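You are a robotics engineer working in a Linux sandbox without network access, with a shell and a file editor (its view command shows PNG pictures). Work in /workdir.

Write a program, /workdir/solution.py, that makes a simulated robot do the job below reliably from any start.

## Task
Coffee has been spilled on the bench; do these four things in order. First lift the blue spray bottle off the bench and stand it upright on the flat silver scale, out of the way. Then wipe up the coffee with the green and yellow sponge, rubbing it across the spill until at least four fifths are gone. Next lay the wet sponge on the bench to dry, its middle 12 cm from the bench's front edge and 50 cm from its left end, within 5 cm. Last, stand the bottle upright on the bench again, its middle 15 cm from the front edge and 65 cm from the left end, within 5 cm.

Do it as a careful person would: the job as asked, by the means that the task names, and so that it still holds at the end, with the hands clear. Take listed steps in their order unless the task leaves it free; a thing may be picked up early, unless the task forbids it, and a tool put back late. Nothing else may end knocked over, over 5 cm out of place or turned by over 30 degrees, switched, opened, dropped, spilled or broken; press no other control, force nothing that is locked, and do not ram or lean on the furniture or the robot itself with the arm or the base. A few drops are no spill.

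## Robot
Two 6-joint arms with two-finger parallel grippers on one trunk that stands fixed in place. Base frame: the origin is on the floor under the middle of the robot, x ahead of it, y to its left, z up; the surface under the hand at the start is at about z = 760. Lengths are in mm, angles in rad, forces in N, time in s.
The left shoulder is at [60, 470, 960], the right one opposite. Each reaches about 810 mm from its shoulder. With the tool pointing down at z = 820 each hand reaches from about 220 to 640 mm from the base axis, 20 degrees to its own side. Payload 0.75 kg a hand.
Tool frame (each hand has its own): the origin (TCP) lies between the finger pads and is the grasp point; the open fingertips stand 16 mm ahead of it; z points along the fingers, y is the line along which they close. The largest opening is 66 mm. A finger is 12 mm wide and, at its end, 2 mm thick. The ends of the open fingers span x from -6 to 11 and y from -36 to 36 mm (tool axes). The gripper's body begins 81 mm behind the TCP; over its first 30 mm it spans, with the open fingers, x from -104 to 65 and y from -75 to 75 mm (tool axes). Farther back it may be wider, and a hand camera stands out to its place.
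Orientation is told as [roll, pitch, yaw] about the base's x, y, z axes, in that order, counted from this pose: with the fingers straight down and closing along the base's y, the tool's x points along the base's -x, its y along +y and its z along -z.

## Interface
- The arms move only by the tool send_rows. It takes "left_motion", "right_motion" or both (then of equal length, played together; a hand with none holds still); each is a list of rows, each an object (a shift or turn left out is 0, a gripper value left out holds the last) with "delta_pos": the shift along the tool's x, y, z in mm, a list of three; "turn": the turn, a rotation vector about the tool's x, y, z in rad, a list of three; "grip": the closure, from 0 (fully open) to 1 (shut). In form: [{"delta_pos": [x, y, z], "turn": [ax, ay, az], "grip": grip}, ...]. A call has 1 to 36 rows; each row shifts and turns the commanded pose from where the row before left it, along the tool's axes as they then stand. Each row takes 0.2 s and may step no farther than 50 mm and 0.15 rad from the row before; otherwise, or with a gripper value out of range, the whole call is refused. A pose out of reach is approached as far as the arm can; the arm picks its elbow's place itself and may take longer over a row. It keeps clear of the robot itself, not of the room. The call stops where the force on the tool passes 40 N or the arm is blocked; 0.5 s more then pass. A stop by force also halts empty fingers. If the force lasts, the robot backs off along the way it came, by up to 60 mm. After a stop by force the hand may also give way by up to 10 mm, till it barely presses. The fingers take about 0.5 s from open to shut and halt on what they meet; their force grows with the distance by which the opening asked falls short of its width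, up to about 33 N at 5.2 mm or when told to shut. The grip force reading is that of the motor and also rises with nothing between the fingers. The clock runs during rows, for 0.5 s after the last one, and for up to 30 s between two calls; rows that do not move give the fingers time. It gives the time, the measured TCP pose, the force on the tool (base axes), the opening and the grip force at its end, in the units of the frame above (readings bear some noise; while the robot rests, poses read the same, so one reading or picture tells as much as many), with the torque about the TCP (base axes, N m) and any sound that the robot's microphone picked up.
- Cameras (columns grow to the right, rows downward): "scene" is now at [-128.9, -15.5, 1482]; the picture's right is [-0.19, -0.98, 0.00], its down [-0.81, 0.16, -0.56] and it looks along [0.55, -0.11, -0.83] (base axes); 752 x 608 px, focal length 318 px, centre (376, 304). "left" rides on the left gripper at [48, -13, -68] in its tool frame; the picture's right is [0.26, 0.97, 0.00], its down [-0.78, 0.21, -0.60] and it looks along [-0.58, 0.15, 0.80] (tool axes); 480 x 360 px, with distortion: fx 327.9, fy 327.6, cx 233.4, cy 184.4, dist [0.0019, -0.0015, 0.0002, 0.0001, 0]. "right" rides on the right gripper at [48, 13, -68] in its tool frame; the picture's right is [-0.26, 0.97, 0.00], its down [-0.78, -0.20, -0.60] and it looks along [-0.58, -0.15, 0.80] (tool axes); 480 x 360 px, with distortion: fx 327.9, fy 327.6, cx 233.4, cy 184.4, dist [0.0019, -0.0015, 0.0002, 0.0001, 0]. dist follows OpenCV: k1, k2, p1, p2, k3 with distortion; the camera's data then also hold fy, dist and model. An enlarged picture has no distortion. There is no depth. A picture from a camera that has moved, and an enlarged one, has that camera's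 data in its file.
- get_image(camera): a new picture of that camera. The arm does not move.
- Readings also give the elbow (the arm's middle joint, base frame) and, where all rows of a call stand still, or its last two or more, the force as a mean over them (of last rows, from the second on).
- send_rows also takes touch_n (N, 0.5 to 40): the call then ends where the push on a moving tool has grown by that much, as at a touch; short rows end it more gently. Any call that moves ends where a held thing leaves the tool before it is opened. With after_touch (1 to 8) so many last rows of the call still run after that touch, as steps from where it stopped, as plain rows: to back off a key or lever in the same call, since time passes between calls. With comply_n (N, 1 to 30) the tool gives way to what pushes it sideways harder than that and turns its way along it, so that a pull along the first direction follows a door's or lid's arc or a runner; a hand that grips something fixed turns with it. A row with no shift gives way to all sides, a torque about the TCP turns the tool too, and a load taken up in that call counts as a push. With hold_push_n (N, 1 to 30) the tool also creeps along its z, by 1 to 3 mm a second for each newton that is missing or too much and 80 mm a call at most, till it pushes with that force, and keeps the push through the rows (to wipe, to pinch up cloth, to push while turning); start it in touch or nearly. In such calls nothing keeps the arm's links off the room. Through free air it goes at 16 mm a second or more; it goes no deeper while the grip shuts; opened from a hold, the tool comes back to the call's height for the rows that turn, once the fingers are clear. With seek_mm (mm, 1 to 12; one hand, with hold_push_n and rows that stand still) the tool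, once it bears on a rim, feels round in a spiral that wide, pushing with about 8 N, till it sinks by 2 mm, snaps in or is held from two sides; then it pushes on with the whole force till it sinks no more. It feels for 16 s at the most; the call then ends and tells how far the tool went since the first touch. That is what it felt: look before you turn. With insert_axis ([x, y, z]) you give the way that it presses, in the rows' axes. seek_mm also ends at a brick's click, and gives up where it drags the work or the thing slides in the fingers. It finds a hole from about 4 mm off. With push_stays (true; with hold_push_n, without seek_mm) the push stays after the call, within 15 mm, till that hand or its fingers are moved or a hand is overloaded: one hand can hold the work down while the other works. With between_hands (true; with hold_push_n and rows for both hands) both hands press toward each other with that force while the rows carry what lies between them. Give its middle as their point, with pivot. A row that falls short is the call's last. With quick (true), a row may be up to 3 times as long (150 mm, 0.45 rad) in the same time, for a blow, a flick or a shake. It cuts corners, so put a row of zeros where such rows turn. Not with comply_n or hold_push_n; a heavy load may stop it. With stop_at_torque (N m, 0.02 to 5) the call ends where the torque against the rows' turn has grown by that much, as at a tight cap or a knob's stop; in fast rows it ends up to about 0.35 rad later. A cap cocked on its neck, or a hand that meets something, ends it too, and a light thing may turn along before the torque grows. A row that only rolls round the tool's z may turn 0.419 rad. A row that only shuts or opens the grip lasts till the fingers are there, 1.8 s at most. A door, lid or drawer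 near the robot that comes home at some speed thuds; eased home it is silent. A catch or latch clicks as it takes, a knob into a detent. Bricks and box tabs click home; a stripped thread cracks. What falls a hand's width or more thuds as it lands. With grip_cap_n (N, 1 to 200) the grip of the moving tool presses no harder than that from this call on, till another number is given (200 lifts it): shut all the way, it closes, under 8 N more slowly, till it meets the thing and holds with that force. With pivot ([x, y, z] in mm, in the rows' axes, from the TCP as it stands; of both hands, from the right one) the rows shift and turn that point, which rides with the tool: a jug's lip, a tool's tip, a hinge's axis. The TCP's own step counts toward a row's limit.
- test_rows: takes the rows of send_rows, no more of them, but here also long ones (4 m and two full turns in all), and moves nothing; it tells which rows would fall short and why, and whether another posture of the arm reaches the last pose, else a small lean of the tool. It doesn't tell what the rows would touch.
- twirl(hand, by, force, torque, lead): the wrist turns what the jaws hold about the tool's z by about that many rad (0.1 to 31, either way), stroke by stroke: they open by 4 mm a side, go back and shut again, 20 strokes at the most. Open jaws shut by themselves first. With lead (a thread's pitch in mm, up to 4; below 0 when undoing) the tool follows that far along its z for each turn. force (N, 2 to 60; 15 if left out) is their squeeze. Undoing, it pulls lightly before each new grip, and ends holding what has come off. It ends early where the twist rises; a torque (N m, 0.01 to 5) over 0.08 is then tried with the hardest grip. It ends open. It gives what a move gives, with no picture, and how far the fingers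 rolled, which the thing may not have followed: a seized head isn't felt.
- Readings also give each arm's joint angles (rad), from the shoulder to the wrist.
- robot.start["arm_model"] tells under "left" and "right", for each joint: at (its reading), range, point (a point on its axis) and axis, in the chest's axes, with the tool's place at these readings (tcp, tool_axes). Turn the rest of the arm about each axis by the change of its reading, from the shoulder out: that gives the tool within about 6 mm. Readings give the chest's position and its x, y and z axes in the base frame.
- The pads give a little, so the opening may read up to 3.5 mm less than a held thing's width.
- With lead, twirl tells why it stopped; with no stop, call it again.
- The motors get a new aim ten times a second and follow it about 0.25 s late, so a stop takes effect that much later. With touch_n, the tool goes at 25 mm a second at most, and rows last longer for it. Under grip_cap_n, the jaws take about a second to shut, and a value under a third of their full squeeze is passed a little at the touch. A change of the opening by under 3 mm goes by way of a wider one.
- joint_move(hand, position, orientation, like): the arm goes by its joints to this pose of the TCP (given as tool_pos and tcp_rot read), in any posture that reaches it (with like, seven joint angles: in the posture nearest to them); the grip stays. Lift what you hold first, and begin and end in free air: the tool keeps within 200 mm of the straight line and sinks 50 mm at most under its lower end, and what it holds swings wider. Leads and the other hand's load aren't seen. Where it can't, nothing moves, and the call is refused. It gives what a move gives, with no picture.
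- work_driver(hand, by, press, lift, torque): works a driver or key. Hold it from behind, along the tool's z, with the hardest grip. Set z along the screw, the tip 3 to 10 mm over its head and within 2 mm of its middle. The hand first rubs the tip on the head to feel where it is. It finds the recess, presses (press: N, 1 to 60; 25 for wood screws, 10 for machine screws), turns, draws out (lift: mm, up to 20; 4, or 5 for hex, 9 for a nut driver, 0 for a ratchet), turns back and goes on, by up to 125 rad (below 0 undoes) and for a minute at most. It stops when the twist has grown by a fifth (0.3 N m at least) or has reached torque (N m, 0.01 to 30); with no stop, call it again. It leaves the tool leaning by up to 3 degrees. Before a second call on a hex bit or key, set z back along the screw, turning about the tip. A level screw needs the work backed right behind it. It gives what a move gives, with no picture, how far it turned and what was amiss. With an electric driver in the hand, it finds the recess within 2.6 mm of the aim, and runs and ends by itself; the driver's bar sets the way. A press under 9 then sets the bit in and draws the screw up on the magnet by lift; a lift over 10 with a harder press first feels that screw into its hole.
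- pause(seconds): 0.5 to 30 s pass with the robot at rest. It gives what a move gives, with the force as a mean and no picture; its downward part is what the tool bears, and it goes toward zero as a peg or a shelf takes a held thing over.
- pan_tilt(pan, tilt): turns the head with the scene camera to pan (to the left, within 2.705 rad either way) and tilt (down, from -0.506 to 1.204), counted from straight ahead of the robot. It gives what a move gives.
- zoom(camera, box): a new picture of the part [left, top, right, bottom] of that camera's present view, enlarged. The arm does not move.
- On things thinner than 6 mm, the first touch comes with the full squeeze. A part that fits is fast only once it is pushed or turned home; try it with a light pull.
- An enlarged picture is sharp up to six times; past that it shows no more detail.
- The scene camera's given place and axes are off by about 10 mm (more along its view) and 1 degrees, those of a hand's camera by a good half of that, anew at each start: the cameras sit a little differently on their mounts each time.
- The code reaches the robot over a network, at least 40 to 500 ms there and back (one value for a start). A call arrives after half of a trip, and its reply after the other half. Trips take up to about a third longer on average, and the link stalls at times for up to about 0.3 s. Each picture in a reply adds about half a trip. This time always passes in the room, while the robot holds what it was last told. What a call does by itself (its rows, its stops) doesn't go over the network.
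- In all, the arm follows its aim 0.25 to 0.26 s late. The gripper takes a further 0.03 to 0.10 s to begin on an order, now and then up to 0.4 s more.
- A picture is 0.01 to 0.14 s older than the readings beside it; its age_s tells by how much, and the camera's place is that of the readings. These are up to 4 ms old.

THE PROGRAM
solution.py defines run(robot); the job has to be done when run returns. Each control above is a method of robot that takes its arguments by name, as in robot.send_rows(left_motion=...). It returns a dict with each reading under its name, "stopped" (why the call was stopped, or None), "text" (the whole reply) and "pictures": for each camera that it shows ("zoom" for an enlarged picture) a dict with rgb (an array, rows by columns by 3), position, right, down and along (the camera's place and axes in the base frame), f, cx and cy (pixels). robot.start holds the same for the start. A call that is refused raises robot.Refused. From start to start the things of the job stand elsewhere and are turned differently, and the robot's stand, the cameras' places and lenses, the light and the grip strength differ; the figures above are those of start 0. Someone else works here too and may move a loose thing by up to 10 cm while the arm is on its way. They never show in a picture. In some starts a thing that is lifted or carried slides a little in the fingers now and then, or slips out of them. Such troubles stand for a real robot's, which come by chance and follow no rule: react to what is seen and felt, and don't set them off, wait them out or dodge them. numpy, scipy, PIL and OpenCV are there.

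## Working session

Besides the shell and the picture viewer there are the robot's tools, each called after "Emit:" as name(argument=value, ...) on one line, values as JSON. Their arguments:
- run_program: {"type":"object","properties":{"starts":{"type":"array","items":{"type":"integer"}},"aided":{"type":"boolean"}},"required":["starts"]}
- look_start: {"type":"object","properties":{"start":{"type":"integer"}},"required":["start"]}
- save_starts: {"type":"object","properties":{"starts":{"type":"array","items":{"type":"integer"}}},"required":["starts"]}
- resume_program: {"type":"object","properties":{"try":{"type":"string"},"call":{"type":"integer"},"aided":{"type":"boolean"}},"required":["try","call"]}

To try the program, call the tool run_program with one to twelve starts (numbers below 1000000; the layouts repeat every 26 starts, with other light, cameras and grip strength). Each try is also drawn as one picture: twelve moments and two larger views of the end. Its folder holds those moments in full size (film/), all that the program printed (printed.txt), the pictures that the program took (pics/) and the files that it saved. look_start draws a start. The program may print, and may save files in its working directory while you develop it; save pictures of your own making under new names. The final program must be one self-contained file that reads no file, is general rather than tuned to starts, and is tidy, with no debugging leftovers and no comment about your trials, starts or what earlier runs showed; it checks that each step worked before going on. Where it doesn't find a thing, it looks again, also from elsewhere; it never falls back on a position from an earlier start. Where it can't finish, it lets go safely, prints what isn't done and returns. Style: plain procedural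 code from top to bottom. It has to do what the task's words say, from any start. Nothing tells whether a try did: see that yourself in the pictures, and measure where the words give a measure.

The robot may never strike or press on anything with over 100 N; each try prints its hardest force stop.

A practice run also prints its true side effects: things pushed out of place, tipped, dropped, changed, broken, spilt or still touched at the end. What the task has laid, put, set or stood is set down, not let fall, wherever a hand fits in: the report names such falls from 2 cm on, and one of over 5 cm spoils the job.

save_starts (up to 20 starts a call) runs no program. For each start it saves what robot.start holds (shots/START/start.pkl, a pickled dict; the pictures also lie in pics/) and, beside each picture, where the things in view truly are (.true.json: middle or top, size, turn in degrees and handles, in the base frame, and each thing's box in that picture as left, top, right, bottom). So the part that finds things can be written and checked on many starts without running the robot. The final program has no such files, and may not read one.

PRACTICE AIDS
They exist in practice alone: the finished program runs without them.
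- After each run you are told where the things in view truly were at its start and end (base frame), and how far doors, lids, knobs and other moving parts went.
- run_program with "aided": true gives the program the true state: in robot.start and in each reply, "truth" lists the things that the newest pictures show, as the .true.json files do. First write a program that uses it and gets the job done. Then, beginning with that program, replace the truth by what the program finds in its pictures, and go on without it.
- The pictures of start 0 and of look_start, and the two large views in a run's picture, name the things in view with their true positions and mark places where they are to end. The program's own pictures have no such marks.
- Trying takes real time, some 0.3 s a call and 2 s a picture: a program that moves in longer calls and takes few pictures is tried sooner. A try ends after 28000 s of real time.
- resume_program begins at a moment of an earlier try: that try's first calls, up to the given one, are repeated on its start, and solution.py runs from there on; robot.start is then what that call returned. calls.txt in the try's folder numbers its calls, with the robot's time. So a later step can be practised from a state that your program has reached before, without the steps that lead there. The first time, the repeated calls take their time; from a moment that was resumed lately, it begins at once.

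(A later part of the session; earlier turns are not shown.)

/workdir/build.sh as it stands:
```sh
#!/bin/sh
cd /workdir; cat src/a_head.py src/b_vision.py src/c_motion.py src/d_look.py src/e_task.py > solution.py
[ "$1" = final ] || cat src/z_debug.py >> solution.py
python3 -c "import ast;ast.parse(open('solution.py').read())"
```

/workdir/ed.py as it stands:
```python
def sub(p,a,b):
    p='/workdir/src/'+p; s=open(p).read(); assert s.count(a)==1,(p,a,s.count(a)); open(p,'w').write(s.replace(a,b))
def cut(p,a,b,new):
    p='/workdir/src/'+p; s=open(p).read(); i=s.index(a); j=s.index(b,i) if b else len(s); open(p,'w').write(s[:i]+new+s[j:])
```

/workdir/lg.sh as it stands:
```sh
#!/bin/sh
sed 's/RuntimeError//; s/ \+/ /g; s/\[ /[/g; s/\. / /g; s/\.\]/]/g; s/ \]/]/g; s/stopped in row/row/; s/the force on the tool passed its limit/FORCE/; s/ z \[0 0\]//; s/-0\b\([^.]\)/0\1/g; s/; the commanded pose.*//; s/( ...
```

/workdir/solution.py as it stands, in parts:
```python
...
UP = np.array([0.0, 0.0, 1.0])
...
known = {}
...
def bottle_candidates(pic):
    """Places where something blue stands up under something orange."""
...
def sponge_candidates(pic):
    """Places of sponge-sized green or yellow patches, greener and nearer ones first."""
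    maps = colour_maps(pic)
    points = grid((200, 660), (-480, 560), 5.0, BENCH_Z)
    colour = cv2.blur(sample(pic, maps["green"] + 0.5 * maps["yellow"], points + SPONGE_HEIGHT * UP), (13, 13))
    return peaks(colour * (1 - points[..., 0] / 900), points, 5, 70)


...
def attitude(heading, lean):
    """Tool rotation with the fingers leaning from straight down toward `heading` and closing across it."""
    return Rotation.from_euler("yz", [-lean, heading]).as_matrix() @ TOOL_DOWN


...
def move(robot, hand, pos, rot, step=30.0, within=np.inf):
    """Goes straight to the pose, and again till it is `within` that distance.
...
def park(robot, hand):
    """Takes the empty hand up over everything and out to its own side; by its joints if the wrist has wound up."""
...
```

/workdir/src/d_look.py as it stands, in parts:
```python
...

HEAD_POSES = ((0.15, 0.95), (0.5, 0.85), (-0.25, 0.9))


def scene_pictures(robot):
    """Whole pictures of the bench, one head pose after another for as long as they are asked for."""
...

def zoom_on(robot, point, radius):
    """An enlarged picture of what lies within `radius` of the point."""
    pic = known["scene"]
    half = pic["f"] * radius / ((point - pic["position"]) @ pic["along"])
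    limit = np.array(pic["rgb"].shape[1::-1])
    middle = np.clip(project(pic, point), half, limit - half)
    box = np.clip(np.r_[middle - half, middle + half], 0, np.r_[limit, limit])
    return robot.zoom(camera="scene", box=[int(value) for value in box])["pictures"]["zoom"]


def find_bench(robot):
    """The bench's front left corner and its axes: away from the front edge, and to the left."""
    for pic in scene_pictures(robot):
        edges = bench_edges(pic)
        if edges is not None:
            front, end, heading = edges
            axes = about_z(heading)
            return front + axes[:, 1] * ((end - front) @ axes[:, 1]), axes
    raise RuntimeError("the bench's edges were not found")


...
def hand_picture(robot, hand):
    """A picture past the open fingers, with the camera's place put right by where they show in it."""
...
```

View /tmp/e.png

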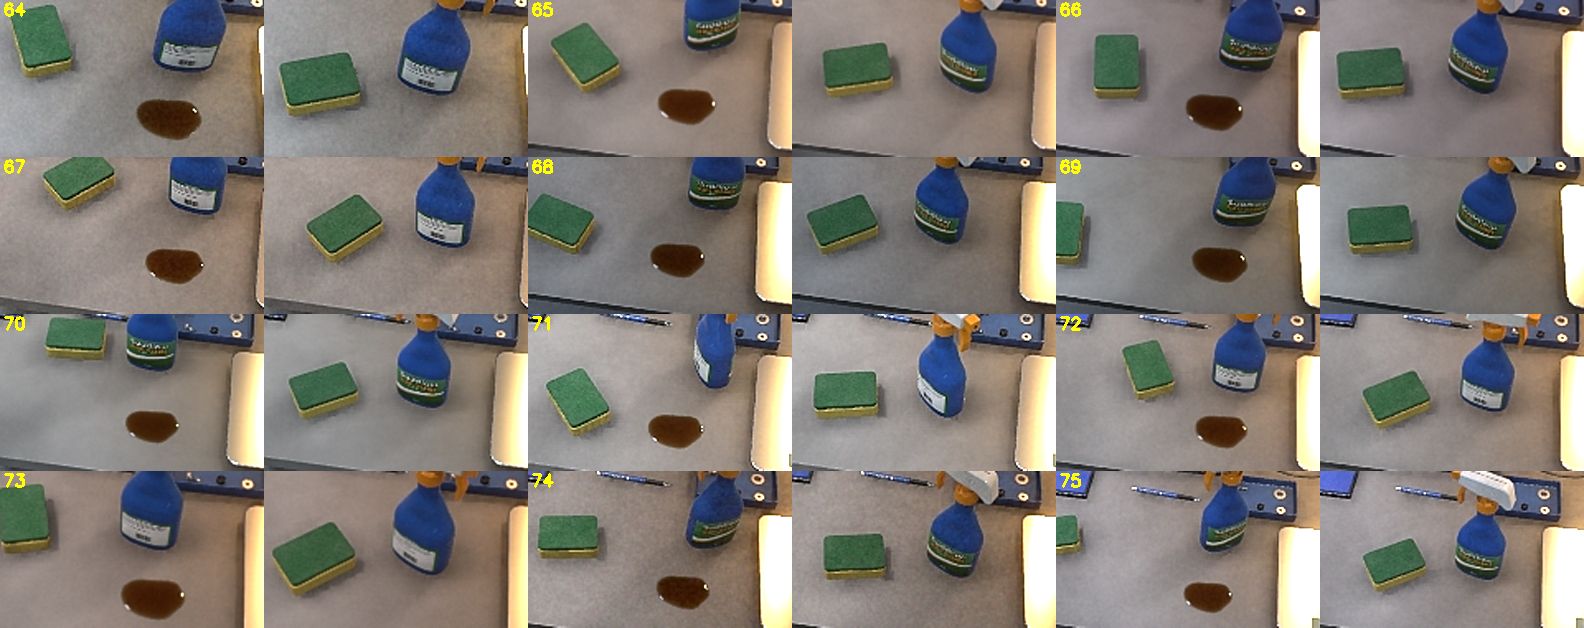

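```bash
cd /workdir && python3 - <<'E'
from ed import *
sub('d_look.py','''HEAD_POSES = ((0.15, 0.95), (0.5, 0.85), (-0.25, 0.9))
''','''HEAD_POSES = ((0.15, 0.95), (0.5, 0.85), (-0.25, 0.9))
LOOKOUTS = {"left": (np.array([360.0, 370.0, 1070.0]), -1.4), "right": (np.array([360.0, -320.0, 1070.0]), 1.4)}
''')
sub('d_look.py','''def zoom_on(robot, point, radius):''','''def search_pictures(robot):
    """The scene pictures and, if more are asked for, one from each hand as it looks along the bench."""
    yield from scene_pictures(robot)
    for hand, (pos, heading) in LOOKOUTS.items():
        move(robot, hand, pos, attitude(heading, 0.0))
        pic = hand_picture(robot, hand)
        park(robot, hand)
        yield {**pic, "position": pic["position"] - known["biases"][-1]}


def zoom_on(robot, point, radius):''')
sub('d_look.py','''    for pic in scene_pictures(robot):
        for place in bottle_candidates(pic):
            close = zoom_on(robot, place + 120 * UP, 170)
''','''    for pic in search_pictures(robot):
        for place in bottle_candidates(pic):
            close = zoom_on(robot, place + 120 * UP, 170) if pic is known["scene"] else pic
''')
sub('d_look.py','''    for pic in scene_pictures(robot):
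        for place in sponge_candidates(pic):
            close = zoom_on(robot, place + 16 * UP, 130)
''','''    for pic in search_pictures(robot):
        for place in sponge_candidates(pic):
            close = zoom_on(robot, place + 16 * UP, 130) if pic is known["scene"] else pic
''')
E
./build.sh; cat >> solution.py <<'E'
_sp = search_pictures
def search_pictures(robot):
    import sys
    name = sys._getframe(1).f_code.co_name
    blind = known.setdefault("blind", {}); blind[name] = blind.get(name, 0) + 1
    first = "wipes" not in known and blind[name] <= 1 if name == "find_bottle" else not known.get("wipes")
    for pic in _sp(robot):
        if not first or pic is not known["scene"]: yield pic
E
```

```text
(no output)
```

Emit:
run_program(starts=[1,2,13], aided=true)

```text
start 1: the program ran to its end; ended at 538 s after 225 calls; force stops 0; side effects: sponge was laid on the spill, not wiped over it; picture: runs/035_start1/film.png
truly, at the start (base frame, mm): glass cleaner bottle middle [422.0, -81.0, 872.0], turned -65.0 degrees; flat digital scale pan top [378.0, -300.0, 778.0], turned -90.0 degrees; bench sponge middle [394.0, 132.0, 776.0]; bench front top [410.0, -450.0, 760.0], turned -90.0 degrees; glass cleaner bottle trigger middle [409.0, -54.0, 940.0], turned to -0.0 degrees (shut 0.0, open 20.0); flat digital scale middle [360.0, -300.0, 769.0], turned -90.0 degrees; flat digital scale tare button middle [274.0, -355.0, 779.0], slid to -0.0 (shut 0.0, open 2.0); pen middle [525.0, 0.0, 765.0], turned -94.0 degrees; ink pad middle [528.0, 210.0, 767.0], turned -90.0 degrees; count key middle [625.0, 81.0, 804.0], slid to -0.0 (shut 0.0, open 4.0); undersize washer middle [519.0, -222.0, 765.0], turned -90.0 degrees;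 black hex nut middle [520.0, -183.0, 767.0], turned -70.0 degrees; measure key middle [625.0, 27.0, 804.0], slid to -0.0 (shut 0.0, open 4.0); blue goods tray middle [540.0, -180.0, 771.0], turned -90.0 degrees; add to lot key middle [625.0, -27.0, 804.0], slid to -0.0 (shut 0.0, open 4.0); ink pad lid middle [602.0, 210.0, 765.0], turned to 182.0 degrees (shut 0.0, open 182.0)
truly, at the end (base frame, mm): glass cleaner bottle middle [369.0, -283.0, 890.0], turned -73.0 degrees; flat digital scale pan top [378.0, -300.0, 778.0], turned -90.0 degrees; bench sponge middle [394.0, 132.0, 776.0]; bench front top [410.0, -450.0, 760.0], turned -90.0 degrees; glass cleaner bottle trigger middle [359.0, -254.0, 958.0], turned to -0.0 degrees (shut 0.0, open 20.0); blue dust cloth middle [350.0, 389.0, 764.0], its own corners [[234.0, 493.0, 764.0], [245.0, 276.0, 763.0], [463.0, 287.0, 767.0], [453.0, 502.0, 765.0]], 100% lying open; flat digital scale middle [360.0, -300.0, 769.0], turned -90.0 degrees; old yellow lot card middle [528.0, 420.0, 760.0], its own corners [[493.0, 485.0, 760.0], [487.0, 358.0, 760.0], [563.0, 354.0, 760.0], [569.0, 481.0, 760.0]], 100% lying open; red reject tray middle [594.0, -512.0, 774.0], turned -90.0 degrees; green pass tray middle [594.0, -435.0, 774.0], turned -90.0 degrees; white lot card middle [620.0, 380.0, 760.0], turned -86.0 degrees; ink pad middle [528.0, 210.0, 767.0], turned -90.0 degrees
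truly, parts that move: glass cleaner bottle trigger turns from 0 (shut) to 20 (open) degrees: -0 at the start, -0 to -0 on the way, -0 at the end; flat digital scale tare button slides from 0 (shut) to 2 (open) mm: -0 at the start, -0 to -0 on the way, -0 at the end; count key slides from 0 (shut) to 4 (open) mm: -0 at the start, -0 to -0 on the way, -0 at the end; measure key slides from 0 (shut) to 4 (open) mm: -0 at the start, -0 to -0 on the way, -0 at the end; add to lot key slides from 0 (shut) to 4 (open) mm: -0 at the start, -0 to -0 on the way, -0 at the end; ink pad lid turns from 0 (shut) to 182 (open) degrees: 182 at the start, 182 to 182 on the way, 182 at the end; clear lot key slides from 0 (shut) to 4 (open) mm: -0 at the start, -0 to -0 on the way, -0 at the end; field knob turns from -35 (shut) to 35 (open) degrees: -35 at the start, -35 to -35 on the way, -35 at the end
Starting afresh, as the bottle is not where it was seen
Starting afresh, as the sponge is not where it was seen
Starting afresh, as the sponge is not where it was seen
Starting afresh, as the sponge is not where it was seen
Starting afresh, as the sponge is not where it was seen
Starting afresh, as the sponge is not where it was seen
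Starting afresh, as the sponge is not where it was seen
Starting afresh, as the sponge is not where it was seen
Starting afresh, as the sponge is not where it was seen
Starting afresh, as the sponge is not where it was seen
Starting afresh, as the sponge is not where it was seen
Not done: wipe up the coffee; lay the sponge in its place; stand the bottle in its place; see that the sponge

start 2: the program ran to its end; ended at 312 s after 153 calls; force stops 0; side effects: none; picture: runs/035_start2/film.png
truly, at the start (base frame, mm): glass cleaner bottle middle [440.0, 117.0, 872.0], turned -71.0 degrees; flat digital scale pan top [378.0, -100.0, 778.0], turned -90.0 degrees; bench sponge middle [348.0, 229.0, 776.0]; bench front top [410.0, -250.0, 760.0], turned -90.0 degrees; glass cleaner bottle trigger middle [430.0, 146.0, 940.0], turned to -0.0 degrees (shut 0.0, open 20.0); flat digital scale middle [360.0, -100.0, 769.0], turned -90.0 degrees; flat digital scale tare button middle [274.0, -155.0, 779.0], slid to -0.0 (shut 0.0, open 2.0); undersize washer middle [519.0, -22.0, 765.0], turned -90.0 degrees; black hex nut middle [520.0, 17.0, 767.0], turned -70.0 degrees; thin hex bolt middle [516.0, 58.0, 768.0], turned -12.0 degrees; blue goods tray middle [540.0, 20.0, 771.0], turned -90.0 degrees; large washer middle [560.0, -20.0, 765.0], turned -90.0 degrees; long hex bolt middle [560.0, 60.0, 769.0], turned 10.0 degrees; grey console cable middle [635.0, -35.0, 765.0]; pen middle [525.0, 200.0, 765.0], turned -94.0 degrees; ink pad middle [528.0, 410.0, 767.0], turned -90.0 degrees
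truly, at the end (base frame, mm): glass cleaner bottle middle [370.0, 92.0, 872.0], turned -101.0 degrees; flat digital scale pan top [378.0, -100.0, 778.0], turned -90.0 degrees; bench sponge middle [343.0, 230.0, 776.0]; bench front top [410.0, -250.0, 760.0], turned -90.0 degrees; blue dust cloth middle [350.0, 589.0, 764.0], its own corners [[234.0, 693.0, 764.0], [245.0, 476.0, 763.0], [463.0, 487.0, 767.0], [453.0, 702.0, 765.0]], 100% lying open; glass cleaner bottle trigger middle [375.0, 122.0, 940.0], turned to -0.0 degrees (shut 0.0, open 20.0); ink pad middle [528.0, 410.0, 767.0], turned -90.0 degrees; old yellow lot card middle [528.0, 620.0, 760.0], its own corners [[494.0, 685.0, 760.0], [487.0, 558.0, 760.0], [563.0, 554.0, 760.0], [569.0, 681.0, 760.0]], 100% lying open; ink pad lid middle [602.0, 410.0, 765.0], turned to 182.0 degrees (shut 0.0, open 182.0)
truly, parts that move: glass cleaner bottle trigger turns from 0 (shut) to 20 (open) degrees: -0 at the start, -0 to -0 on the way, -0 at the end; flat digital scale tare button slides from 0 (shut) to 2 (open) mm: -0 at the start, -0 to -0 on the way, -0 at the end; ink pad lid turns from 0 (shut) to 182 (open) degrees: 182 at the start, 182 to 182 on the way, 182 at the end; count key slides from 0 (shut) to 4 (open) mm: -0 at the start, -0 to -0 on the way, -0 at the end; measure key slides from 0 (shut) to 4 (open) mm: -0 at the start, -0 to -0 on the way, -0 at the end; main switch turns from -22 (shut) to 22 (open) degrees: 22 at the start, 22 to 22 on the way, 22 at the end; back light switch turns from -22 (shut) to 22 (open) degrees: 22 at the start, 22 to 22 on the way, 22 at the end; top lamp switch turns from -22 (shut) to 22 (open) degrees: 22 at the start, 22 to 22 on the way, 22 at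 the end
Starting afresh, as the sponge clings to the fingers
All four steps are done.

start 13: the program ran to its end; ended at 251 s after 152 calls; force stops 0; side effects: none; picture: runs/035_start13/film.png
truly, at the start (base frame, mm): glass cleaner bottle middle [434.0, 36.0, 872.0], turned -68.0 degrees; flat digital scale pan top [378.0, -150.0, 778.0], turned -90.0 degrees; bench sponge middle [363.0, 206.0, 776.0]; bench front top [410.0, -300.0, 760.0], turned -90.0 degrees; glass cleaner bottle trigger middle [422.0, 64.0, 940.0], turned to -0.0 degrees (shut 0.0, open 20.0); flat digital scale middle [360.0, -150.0, 769.0], turned -90.0 degrees; flat digital scale tare button middle [274.0, -205.0, 779.0], slid to -0.0 (shut 0.0, open 2.0); undersize washer middle [519.0, -72.0, 765.0], turned -90.0 degrees; black hex nut middle [520.0, -33.0, 767.0], turned -70.0 degrees; thin hex bolt middle [516.0, 8.0, 768.0], turned -12.0 degrees; blue goods tray middle [540.0, -30.0, 771.0], turned -90.0 degrees; large washer middle [560.0, -70.0, 765.0], turned -90.0 degrees; pen middle [525.0, 150.0, 765.0], turned -94.0 degrees; long hex bolt middle [560.0, 10.0, 769.0], turned 10.0 degrees; ink pad middle [528.0, 360.0, 767.0], turned -90.0 degrees; count key middle [625.0, 231.0, 804.0], slid to -0.0 (shut 0.0, open 4.0)
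truly, at the end (base frame, mm): glass cleaner bottle middle [369.0, 59.0, 872.0], turned -103.0 degrees; flat digital scale pan top [378.0, -150.0, 778.0], turned -90.0 degrees; bench sponge middle [344.0, 206.0, 776.0]; bench front top [410.0, -300.0, 760.0], turned -90.0 degrees; blue dust cloth middle [350.0, 539.0, 764.0], its own corners [[234.0, 643.0, 764.0], [245.0, 426.0, 763.0], [463.0, 437.0, 767.0], [453.0, 652.0, 765.0]], 100% lying open; ink pad middle [528.0, 360.0, 767.0], turned -90.0 degrees; glass cleaner bottle trigger middle [375.0, 89.0, 940.0], turned to -0.0 degrees (shut 0.0, open 20.0); old yellow lot card middle [528.0, 570.0, 760.0], its own corners [[493.0, 635.0, 760.0], [487.0, 509.0, 760.0], [563.0, 505.0, 760.0], [569.0, 631.0, 760.0]], 100% lying open; flat digital scale tare button middle [274.0, -205.0, 779.0], slid to -0.0 (shut 0.0, open 2.0); red reject tray middle [594.0, -362.0, 774.0], turned -90.0 degrees; ink pad lid middle [602.0, 360.0, 765.0], turned to 182.0 degrees (shut 0.0, open 182.0)
truly, parts that move: glass cleaner bottle trigger turns from 0 (shut) to 20 (open) degrees: -0 at the start, -0 to -0 on the way, -0 at the end; flat digital scale tare button slides from 0 (shut) to 2 (open) mm: -0 at the start, -0 to -0 on the way, -0 at the end; count key slides from 0 (shut) to 4 (open) mm: -0 at the start, -0 to -0 on the way, -0 at the end; clear lot key slides from 0 (shut) to 4 (open) mm: -0 at the start, -0 to -0 on the way, -0 at the end; ink pad lid turns from 0 (shut) to 182 (open) degrees: 182 at the start, 182 to 182 on the way, 182 at the end; main switch turns from -22 (shut) to 22 (open) degrees: 22 at the start, 22 to 22 on the way, 22 at the end; measure key slides from 0 (shut) to 4 (open) mm: -0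 at the start, -0 to -0 on the way, -0 at the end; back light switch turns from -22 (shut) to 22 (open) degrees: 22 at the start, 22 to 22 on the way, 22 at the end
All four steps are done.
```

```bash
cd /workdir; for n in 1 2 13; do echo "== $n"; ./lg.sh 035_start$n | grep "find_bottle\|find_sponge\|measure\|clings\|coffee" | head -14 | sed 's/in tool \[[^]]*\]//' | cut -c1-150; done
```

```text
== 1
[29.4 c14] find_bottle -> ([358.1 -87 760], <yaw 101.7>) fit0 q [80 82] err [-65.7 2.3 0.5]
[35.3 c16] measure RAISED ('the bottle is not where it was seen') fit1 q [75 73] 
[46.2 c23] find_bottle -> ([433.6 -103.3 760], <yaw 112.3>) fit2 q [87 81] err [8.4 -14.5 0.5]
[53.0 c25] measure -> ([430.8 -77.2 759], <yaw 112.3 z [-0.9 -0.3]>) d [-2.8 26.2 -1]  fit3 q [79 73] err [5.6 11.7 -0.5]
[59.5 c28] measure -> ([429.4 -75 758.9], <yaw 111.8 z [-0.6 0.1]>) d [-1.4 2.2 -0.1]  fit4 q [91 66] err [4.3 13.9 -0.7]
[93.7 c50] find_bottle -> ([375.8 -309.7 778], <yaw 105.8>) fit8 q [93 64] err [4.5 -18.5 0.5]
[93.7 c53] coffee_left -> <3590 mean [314.5 -114.5 760]> 
[110.3 c61] find_sponge -> ({..}, ([368.6 107.3 760], <yaw 44.8>)) fit9 q [95 92] err [-25.4 -24.7 0]
[121.4 c64] measure -> ([389.3 136.9 760.2], <yaw 49.2 z [0.7 -0.3]>) d [20.7 29.6 0.2]  fit10 q [94 95] err [-4.7 4.9 0.2]
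[134.8 c69] coffee_left -> <3504 mean [314.2 -113.9 760]> 
[150.3 c78] find_sponge -> ({..}, ([336.8 105.1 760], <yaw 45.1>)) fit11 q [95 89] err [-57.2 -26.9 0]
[169.5 c82] measure RAISED ('the sponge is not where it was seen') fit12 q [96 94] 
[181.7 c87] coffee_left -> <3512 mean [314.2 -113.9 760]> 
[197.7 c96] find_sponge -> ({..}, ([337.1 105.1 760], <yaw 45.2>)) fit13 q [95 91] err [-56.9 -26.9 0]
== 2
[36.6 c15] find_bottle -> ([438.9 119.5 760], <yaw 108.5>) fit0 q [68 78] err [-3.8 10.5 0.5]
[40.7 c17] measure -> ([441.4 113 757.8], <yaw 109.0 z [0 -1.7]>) d [2.5 -6.5 -2.2]  fit1 q [79 80] err [-1.4 4 -1.5]
[48.4 c20] measure -> ([444.3 106.2 761], <yaw 108.7 z [0.1 -0.2]>) d [2.9 -6.8 3.2]  fit2 q [81 87] err [1.5 -2.7 1.5]
[94.3 c47] find_bottle -> ([354.7 -98.3 778], <yaw 105.6>) fit6 q [81 75] err [-16.6 3.9 0.5]
[94.3 c50] coffee_left -> <3170 mean [296.6 101.2 760]> 
[116.7 c58] find_sponge -> ({..}, ([329.8 240.9 760], <yaw -179.6>)) fit7 q [97 81] err [-18.2 11.9 0]
[122.7 c61] measure -> ([346.1 233.6 760.3], <yaw 179.8 z [0.1 -0.5]>) d [16.3 -7.2 0.3]  fit8 q [99 81] err [-1.9 4.6 0.3]
[127.0 c63] measure -> ([347.4 231.9 758.7], <yaw 179.2 z [0.1 0.2]>) d [1.3 -1.8 -1.6]  fit9 q [100 0] err [-0.6 2.9 -1.3]
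[137.6 c67] measure -> ([351.7 214.6 760.5], <yaw -177.3 z [0.2 0.1]>) d [4.6 3.7 1.7]  fit10 q [99 0] err [0.7 4.6 0.5]
[168.1 c81] coffee_left -> <196 mean [299.5 131.8 760]> 
[189.6 c92] coffee_left -> <0 mean 0> 
[199.9 c98] sponge_clings -> True fit12 q [99 89] truth [338.0, 222.0, 788.0]
[207.1 c101] sponge_clings -> True fit13 q [99 74] truth [338.0, 224.0, 789.0]
[214.2 c104] sponge_clings -> True fit14 q [99 91] truth [339.0, 222.0, 787.0]
== 13
[29.6 c15] find_bottle -> ([429.5 17.7 760], <yaw 110.6>) fit0 q [87 80] err [-7.5 -10.4 0.5]
[34.9 c17] measure -> ([440.2 8.6 758.6], <yaw 109.8 z [-0.8 -0.9]>) d [10.7 -9.1 -1.4]  fit1 q [83 80] err [3.3 -19.4 -0.9]
[40.3 c20] measure -> ([436.8 27.7 756.8], <yaw 111.4 z [-1.1 -2.8]>) d [-3.4 19.2 -1.8]  fit2 q [88 87] err [-0.3 -0.3 -2.4]
[72.7 c45] find_bottle -> ([412 -2.6 760], <yaw 88.2>) fit6 q [90 80] err [20.2 6.9 0.5]
[78.3 c47] measure -> ([398.1 -0.3 758.2], <yaw 86.5 z [0.9 0.3]>) d [-13.8 2.3 -1.8]  fit7 q [82 76] err [6.7 9.1 -1.3]
[84.2 c50] measure -> ([403.9 4.2 760.9], <yaw 86.4 z [1.2 -0.9]>) d [5.8 4.5 2.6]  fit8 q [92 67] err [12.5 13.7 1.5]
[115.2 c73] find_bottle -> ([398 -147.4 778], <yaw 89.9>) fit12 q [93 78] err [22 2.1 0.5]
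[115.2 c76] coffee_left -> <3612 mean [327.2 53.6 760]> 
[131.1 c84] find_sponge -> ({..}, ([382.1 197.1 760], <yaw 40.9>)) fit13 q [98 86] err [19.1 -8.9 0]
[141.6 c87] measure -> ([365.6 202.7 759.8], <yaw 41.0 z [0 -0.7]>) d [-16.5 5.6 -0.2]  fit14 q [99 78] err [2.6 -3.3 -0.2]
[144.8 c89] measure -> ([362.4 203.7 758.9], <yaw 40.8 z [-0.8 0.1]>) d [-3.2 1 -0.9]  fit15 q [100 30] err [-0.6 -2.3 -1.1]
[153.6 c93] measure -> ([376.1 188.4 759.4], <yaw 39.3 z [-1.1 0.1]>) d [0 0.6 0.3]  fit16 q [100 0] err [0.1 -2.6 -0.6]
[182.0 c107] coffee_left -> <0 mean 0> 
[189.6 c113] sponge_clings -> False fit18 q [100 0] truth [344.0, 206.0, 776.0]
```

```bash
cd /workdir && ./lg.sh 035_start2 | grep -B3 -A22 -m1 "sponge_clings" | cut -c1-130; ./lg.sh 035_start2 | grep "sponge_clings\|find_sponge\|PRINT" | cut -c1-130; grep -h "sponge_clings" runs/03[134]*/log.txt | awk '{print $(NF>0?0:0)}' | grep -o "\-> [A-Za-z]*" | sort | uniq -c
```

```text
[194.8 c95] move l at [341.4 234.3 785.6] err [1.3 -1.6 -0.1] rot 0.3 w 367 F [5 -3 6] op 48.7
[196.8 c96] set_grip -> 65.80 [341.3 234.3 785.3] 0.0
[199.9 c97] move l at [341 234.5 827.5] err [-0.3 0.2 0.2] rot 0.2 w 373 F [-2 1 -11] op 65.8
[199.9 c98] sponge_clings -> True fit12 q [99 89] truth [338.0, 222.0, 788.0]
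[203.9 c99] move l at [340.3 234.1 786] err [-1 -0.2 0.7] rot 0.3 w 367 F [3 -4 6] op 65.8
[207.1 c100] move l at [341.8 234.2 827.3] err [0.5 -0.1 0] rot 0.1 w 373 F [-1 2 -10] op 65.8
[207.1 c101] sponge_clings -> True fit13 q [99 74] truth [338.0, 224.0, 789.0]
[211.1 c102] move l at [340.9 234.2 785.3] err [-0.4 -0.1 0] rot 0.3 w 367 F [3 -2 6] op 65.8
[214.2 c103] move l at [341.2 235.1 827] err [-0.1 0.8 -0.3] rot 0.4 w 371 F [-2 0 -10] op 65.8
[214.2 c104] sponge_clings -> True fit14 q [99 91] truth [339.0, 222.0, 787.0]
[218.1 c105] move l at [341.1 235 784.2] err [-0.2 0.7 -1.1] rot 0.9 w 369 F [1 -1 6] op 65.8
[221.3 c106] move l at [342 234 828.2] err [0.7 -0.3 0.9] rot 0.6 w 373 F [-2 0 -10] op 65.8
[221.3 c107] sponge_clings -> True fit15 q [99 0] truth [341.0, 236.0, 787.0]
[225.2 c108] move l at [341.5 234.7 785.2] err [0.2 0.4 -0.1] rot 0.3 w 366 F [3 -2 5] op 65.8
[228.4 c109] move l at [342 234.1 828] err [0.7 -0.2 0.7] rot 0.3 w 372 F [-2 2 -10] op 65.8
[228.4 c110] sponge_clings -> True fit16 q [99 0] truth [342.0, 237.0, 786.0]
[232.4 c111] move l at [340.3 233.6 784.3] err [-1 -0.7 -1] rot 0.4 w 368 F [3 -3 6] op 65.8
[232.4 c111] PRINT Starting afresh, as the sponge clings to the fingers
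[233.8 c112] set_grip -> 65.80 [339.9 233.9 784] 0.0
[237.0 c113] move l at [340.9 233.4 827.1] err [1 -0.5 1.1] rot 0.3 w 374 F [-2 1 -10] op 65.8
[237.0 c114] sponge_clings -> False fit17 q [100 0] truth [343.0, 230.0, 776.0]
[239.0 c115] set_grip -> 65.80 [341.8 233 828.3] 0.2
[241.0 c116] move l at [341.4 234.8 889.1] err [-0.9 1.4 -1.2] rot 0.3 w 389 F [-1 0 -9] op 65.8
[243.8 c117] move l at [341.5 234.8 1049.1] err [0.1 0 -0.9] rot 0.1 w 467 F [0 0 -10] op 65.8
[246.9 c118] move l at [307.8 450.9 1073.1] err [-2.2 0.9 3.1] rot 0.9 w 399 F [12 -2 6] op 65.8
[246.9 c118] let_go 
[116.7 c58] find_sponge -> ({..}, ([329.8 240.9 760], <yaw -179.6>)) fit7 q [97 81] err [-18.2 11.9 0]
[199.9 c98] sponge_clings -> True fit12 q [99 89] truth [338.0, 222.0, 788.0]
[207.1 c101] sponge_clings -> True fit13 q [99 74] truth [338.0, 224.0, 789.0]
[214.2 c104] sponge_clings -> True fit14 q [99 91] truth [339.0, 222.0, 787.0]
[221.3 c107] sponge_clings -> True fit15 q [99 0] truth [341.0, 236.0, 787.0]
[228.4 c110] sponge_clings -> True fit16 q [99 0] truth [342.0, 237.0, 786.0]
[232.4 c111] PRINT Starting afresh, as the sponge clings to the fingers
[237.0 c114] sponge_clings -> False fit17 q [100 0] truth [343.0, 230.0, 776.0]
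[248.6 c121] find_sponge -> ({..}, ([329.6 230.7 760], <yaw 179.9>)) fit18 q [95 87] err [-13.4 0.7 0]
[308.1 c153] find_sponge -> ({..}, ([329.7 230.8 760], <yaw -0.3>)) fit26 q [95 88] err [-13.3 0.8 0]
[308.1 c153] PRINT All four steps are done.
     32 -> False
      6 -> True
```

```bash
cd /workdir && ls && wc -l src/*.py && cat build.sh && cat src/a_head.py src/d_look.py
```

```text
build.sh
ed.py
ends.py
exp
g.pkl
lg.sh
lib0.py
log.txt
mock.py
mont.py
pics
plot.py
pnp.py
runs
sheet.py
shots
solution.py
src
start0
t1.py
t10.py
t11.py
t12.py
t13.py
t14.py
t15.py
t16.py
t17.py
t18.py
t19.py
t2.py
t20.py
t21.py
t22.py
t23.py
t24.py
t25.py
t26.py
t27.py
t28.py
t29.py
t3.py
t30.py
t31.py
t32.py
t33.py
t34.py
t35.py
t36.py
t37.py
t38.py
t39.py
t4.py
t40.py
t5.py
t6.py
t7.py
t8.py
t9.py
tab.py
tl.sh
vis0.py
x.sh
   57 src/a_head.py
  356 src/b_vision.py
  203 src/c_motion.py
  202 src/d_look.py
  392 src/e_task.py
   79 src/z_debug.py
 1289 total
#!/bin/sh
cd /workdir; cat src/a_head.py src/b_vision.py src/c_motion.py src/d_look.py src/e_task.py > solution.py
[ "$1" = final ] || cat src/z_debug.py >> solution.py
python3 -c "import ast;ast.parse(open('solution.py').read())"
"""Stand a spray bottle on the scale, wipe up a coffee spill, then put sponge and bottle in their places.

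Lengths are in mm, angles in rad, all in the base frame unless a name says otherwise.
A pose is a position and a rotation matrix.
"""
import itertools

import cv2
import numpy as np
from scipy.ndimage import map_coordinates
from scipy.optimize import minimize
from scipy.spatial.transform import Rotation

# The task: places as (from the bench's front edge, from its left end).
SPONGE_PLACE = (120.0, 500.0)
BOTTLE_PLACE = (150.0, 650.0)
SPONGE_STOPOVER = (190.0, 440.0)

# The things.
BENCH_Z = 760.0
FREE_DEPTH = 320.0  # from the front edge; trays and instruments stand farther back
SCALE_TOP_Z = BENCH_Z + 18.0
SCALE_HALF = np.array([110.0, 85.0])
SCALE_MARKS = np.array([[-85.0, 0.0], [-85.0, -55.0]])
PAN_BEHIND_MIDDLE = 18.0
BOTTLE_MIDDLE = np.array([5.0, 0.0, 0.0])
SPONGE_HALF = np.array([47.0, 32.3])
SPONGE_HEIGHT = 32.0

# Where the TCP holds the bottle and where the fingertips hold the sponge, in the things' own frames.
BOTTLE_GRIP = np.array([2.0, 0.0, 211.0])
SPONGE_GRIP = np.array([0.0, 0.0, 11.0])
CARRY_HEIGHT = 42.0
SPONGE_LIFT = 24.0

# The robot.
UP = np.array([0.0, 0.0, 1.0])
TOOL_DOWN = np.diag([-1.0, 1.0, -1.0])
SHOULDER = {"left": np.array([60.0, 470.0, 960.0]), "right": np.array([60.0, -470.0, 960.0])}
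PARK = {"left": np.array([310.0, 450.0, 1070.0]), "right": np.array([310.0, -500.0, 1070.0])}
TRAVEL_Z = 1050.0
UPPER_ARM, FOREARM, WRIST_TO_TCP = 306.0, 300.0, 200.0
JOINT_LAG = np.array([2.0, 18.0, 0.0, 7.0, 3.0, 3.0, 2.0]) / 1000
WRIST_BEND = 5
FINGERTIPS = np.array([2.0, 0.0, 16.0])
# Outline of one open finger in the tool frame, as the hand camera sees it.
FINGER_OUTLINE = np.array([[14.2, 45.3, -14], [7.2, 34.6, 16], [7.0, 33.3, 16], [-2.8, 33.3, 16], [-12.0, 35.4, -14]])

# Corners of one open finger and of the whole gripper in the tool frame, with a margin.
FINGER_HULL = np.array([[x, y, 16] for x in (-3.5, 8) for y in (33, 35.5)] + [[x, y, -45] for x in (-23, 23) for y in (36, 58)])
GRIPPER_HULL = np.array([[x, side * y, z] for side in (1, -1) for x, y, z in (
    (20, 25, 25), (-20, 25, 25), (80, 40, -55), (70, 85, -110), (-110, 85, -90), (55, 55, -250), (-55, 55, -250))], float)

readings = {}
known = {}


# ---------------------------------------------------------------- looking

HEAD_POSES = ((0.15, 0.95), (0.5, 0.85), (-0.25, 0.9))
LOOKOUTS = {"left": (np.array([360.0, 370.0, 1070.0]), -1.4), "right": (np.array([360.0, -320.0, 1070.0]), 1.4)}


def scene_pictures(robot):
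    """Whole pictures of the bench, one head pose after another for as long as they are asked for."""
    for pan, tilt in HEAD_POSES:
        if abs(np.subtract(readings["head pan, tilt"], (pan, tilt))).max() > 0.03:
            readings.update(robot.pan_tilt(pan=pan, tilt=tilt))
        known["scene"] = robot.get_image(camera="scene")["pictures"]["scene"]
        yield known["scene"]


def search_pictures(robot):
    """The scene pictures and, if more are asked for, one from each hand as it looks along the bench."""
    yield from scene_pictures(robot)
    for hand, (pos, heading) in LOOKOUTS.items():
        move(robot, hand, pos, attitude(heading, 0.0))
        pic = hand_picture(robot, hand)
        park(robot, hand)
        yield {**pic, "position": pic["position"] - known["biases"][-1]}


def zoom_on(robot, point, radius):
    """An enlarged picture of what lies within `radius` of the point."""
    pic = known["scene"]
    half = pic["f"] * radius / ((point - pic["position"]) @ pic["along"])
    limit = np.array(pic["rgb"].shape[1::-1])
    middle = np.clip(project(pic, point), half, limit - half)
    box = np.clip(np.r_[middle - half, middle + half], 0, np.r_[limit, limit])
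    return robot.zoom(camera="scene", box=[int(value) for value in box])["pictures"]["zoom"]


def find_bench(robot):
    """The bench's front left corner and its axes: away from the front edge, and to the left."""
    for pic in scene_pictures(robot):
        edges = bench_edges(pic)
        if edges is not None:
            front, end, heading = edges
            axes = about_z(heading)
            return front + axes[:, 1] * ((end - front) @ axes[:, 1]), axes
    raise RuntimeError("the bench's edges were not found")


def bench_place(from_front, from_left):
    corner, axes = known["bench"]
    return corner + axes @ (from_front, -from_left, 0)


def find_scale(robot):
    """The pose of the middle of the scale's top."""
    heading = heading_of(known["bench"][1][:, 0])
    for pic in scene_pictures(robot):
        middle, yaw, clearness = scale_outline(pic, heading, np.array([400.0, 0.0, SCALE_TOP_Z]), 450)
        if clearness > 0.62:
            return middle, about_z(yaw)
    raise RuntimeError("the scale was not found")


def scale_has_moved(robot):
    """Whether the scale shows much more clearly in another place than in the known one."""
    former, rot = known["scale"]
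    pic = next(scene_pictures(robot))
    middle, _, clearness = scale_outline(pic, heading_of(rot[:, 0]), former, 120)
    in_place = scale_outline(pic, heading_of(rot[:, 0]), former, 12)[2]
    return clearness > max(in_place + 0.12, 0.62) and np.linalg.norm(middle - former) > 30


def on_scale(pos, margin=0.0):
    middle, rot = known["scale"]
    return bool((abs((pos - middle) @ rot)[:2] < SCALE_HALF - margin).all())


def find_bottle(robot):
    """The pose of the standing bottle, as the scene camera has it."""
    for pic in search_pictures(robot):
        for place in bottle_candidates(pic):
            close = zoom_on(robot, place + 120 * UP, 170) if pic is known["scene"] else pic
            pos, rot = fit_standing(close, BOTTLE, place)
            if on_scale(pos - (20, 0, 0), 10):
                pos, rot = fit_standing(close, BOTTLE, np.r_[pos[0] - 15, pos[1], SCALE_TOP_Z])
            if (agreement(close, BOTTLE, pos, rot) > 0.35).all():
                return pos, rot
    raise RuntimeError("no standing bottle was found")


def sight(robot, hand, thing, pos, rot, spread):
    """The pose of the thing in the hand, near the expected one, as the scene camera has it; None if it doesn't show."""
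    tcp, tool = tool_pose(hand)
    close = zoom_on(robot, np.r_[pos[:2], (pos[2] + tcp[2]) / 2], 190)
    forearm = [end + corner for end in (tcp - WRIST_TO_TCP * tool[:, 2], readings[hand + "_elbow"])
               for corner in np.r_[np.eye(3), -np.eye(3)] * 70]
    free = free_view(close, (tcp + GRIPPER_HULL @ tool.T, forearm))
    close["unhidden"] = np.max([free] + [colour_maps(close)[name] for name in thing["colours"]], axis=0)
    close["pivot"] = np.r_[pos[:2], tcp[2]]
    fit = refine(close, thing, pos, rot, spread, (30, 60, 120))
    return fit if agreement(close, thing, *fit).max() > 0.55 else None


def find_sponge(robot):
    """The sponge's shape, flat or on edge, and its pose as the scene camera has it."""
    corner, axes = known["bench"]
    for pic in search_pictures(robot):
        for place in sponge_candidates(pic):
            close = zoom_on(robot, place + 16 * UP, 130) if pic is known["scene"] else pic
            for shape, least in ((SPONGE, (0.75, 0.35)), (SPONGE_ON_EDGE, (0.55, 0.55))):
                pose = fit_standing(close, shape, place)
                if (agreement(close, shape, *pose) > least).all() and (pose[0] - corner) @ axes[:, 0] < FREE_DEPTH:
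                    return shape, pose
    raise RuntimeError("the sponge was not found")


def find_spill(robot):
    """Bench points, 1 mm apart, of the largest brown patch."""
    for pic in scene_pictures(robot):
        front = bench_place(0, 600)
        points = grid((front[0], front[0] + 280), (-450, 450), 2.0, BENCH_Z)
        middle, rot = known["scale"]
        clear = (abs((points - middle) @ rot)[..., :2] > SCALE_HALF + 20).any(axis=2)
        count, labels, stats, _ = cv2.connectedComponentsWithStats(brown_patches(pic, points) * clear)
        if count > 1 and stats[1:, cv2.CC_STAT_AREA].max() > 150:
            close, points = look_at_patch(robot, points[labels == 1 + stats[1:, cv2.CC_STAT_AREA].argmax()])
            return points[brown_patches(close, points) > 0]
    raise RuntimeError("the spill was not found")


def look_at_patch(robot, patch):
    """An enlarged picture of a patch of the bench, and a grid of points that covers the patch and its surroundings."""
    low, high = patch.min(axis=0) - 15, patch.max(axis=0) + 15
    close = zoom_on(robot, patch.mean(axis=0), np.linalg.norm(high - low) / 2 + 30)
    return close, grid((low[0], high[0]), (low[1], high[1]), 1.0, BENCH_Z)


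def coffee_left(robot, spill):
    """The points of the spill that don't yet look like the bare bench around it."""
    close, points = look_at_patch(robot, spill)
    rim = np.concatenate([points[0], points[-1], points[:, 0], points[:, -1]])
    maps = colour_maps(close)
    tint, light = (sample(close, maps[name], spill[None])[0] - np.median(sample(close, maps[name], rim[None]))
                   for name in ("saturation", "log"))
    return spill[(tint > 0.17) | (light < -0.7)]


def free_view(pic, bodies):
    """1 where none of the convex bodies covers the picture."""
    mask = np.ones(pic["rgb"].shape[:2], np.float32)
    for corners in bodies:
        cv2.fillConvexPoly(mask, cv2.convexHull(project(pic, corners).astype(np.int32)), 0)
    return cv2.erode(mask, np.ones((5, 5)))


def hand_picture(robot, hand):
    """A picture past the open fingers, with the camera's place put right by where they show in it."""
    pic = robot.get_image(camera=hand)["pictures"][hand]
    pos, rot = tool_pose(hand)
    in_tool = {name: pic[name] @ rot for name in ("right", "down", "along")}
    level = cv2.GaussianBlur(np.sqrt(pic["rgb"].max(axis=2).astype(np.float32)), (0, 0), 1)
    views = known.setdefault(hand + " views", [])
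    if len(views) < 4:
        views.append({**pic, **in_tool, "position": (pic["position"] - pos) @ rot, "level": level})
        known[hand + " mount"] = mount_offset(views)
    pic["position"] = pic["position"] + rot @ known[hand + " mount"]
    pic["unhidden"] = free_view(pic, [pos + FINGER_HULL * (1, side, 1) @ rot.T for side in (1, -1)])
    pic["pivot"] = pos
    return pic


def measure(robot, hand, thing, pos, rot, spread):
    """The thing's pose near the expected one, seen from the hand, in terms of that arm's readings.

    The hand is tilted a little from its reading, so the thing seems tilted; its place is put right for that.
    """
    pic = hand_picture(robot, hand)
    tcp = pic["pivot"]
    seeming, across = tcp + tilt_of(rot) @ (pos - tcp), tool_pose(hand)[1][:, 1]
    fits = [refine(pic, thing, seeming + shift * across, rot, spread, (22, 60, 130)) for shift in (0, spread[0], -spread[0])]
    found, rot = max(fits, key=lambda fit: agreement(pic, thing, *fit) @ thing["weights"] - np.linalg.norm(fit[0] - seeming) / 400)
    shown = agreement(pic, thing, found, rot) @ thing["weights"]
    found = tcp + tilt_of(rot).T @ (found - tcp)
    if shown < 0.65 or rot[2, 2] < np.cos(0.2) or np.linalg.norm(found - pos) > 50:
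        raise RuntimeError(f"the {thing['name']} is not where it was seen")
    return found, rot


def sponge_clings(robot, hand, pos, rot):
    """Whether the sponge that lay at this pose has come up with an open fingertip."""
    pic = hand_picture(robot, hand)
    pic["pivot"] = pos + SPONGE_HEIGHT / 2 * UP
    pos, rot = refine(pic, SPONGE, pos, rot, CLINGING, (22, 60, 130))
    tcp, tool = tool_pose(hand)
    lowest = min((tcp + tool @ (FINGERTIPS + (0, side * SPONGE_HALF[1], 0)) - pos) @ rot[:, 2] for side in (1, -1))
    return agreement(pic, SPONGE, pos, rot)[0] > 0.7 and lowest < SPONGE_HEIGHT + 6


def tilt_of(rot):
    """The least rotation that takes the vertical to this rotation's z axis."""
    axis = np.cross(UP, rot[:, 2])
    return Rotation.from_rotvec(axis / np.sinc(np.arccos(np.clip(rot[2, 2], -1, 1)) / np.pi)).as_matrix()
```

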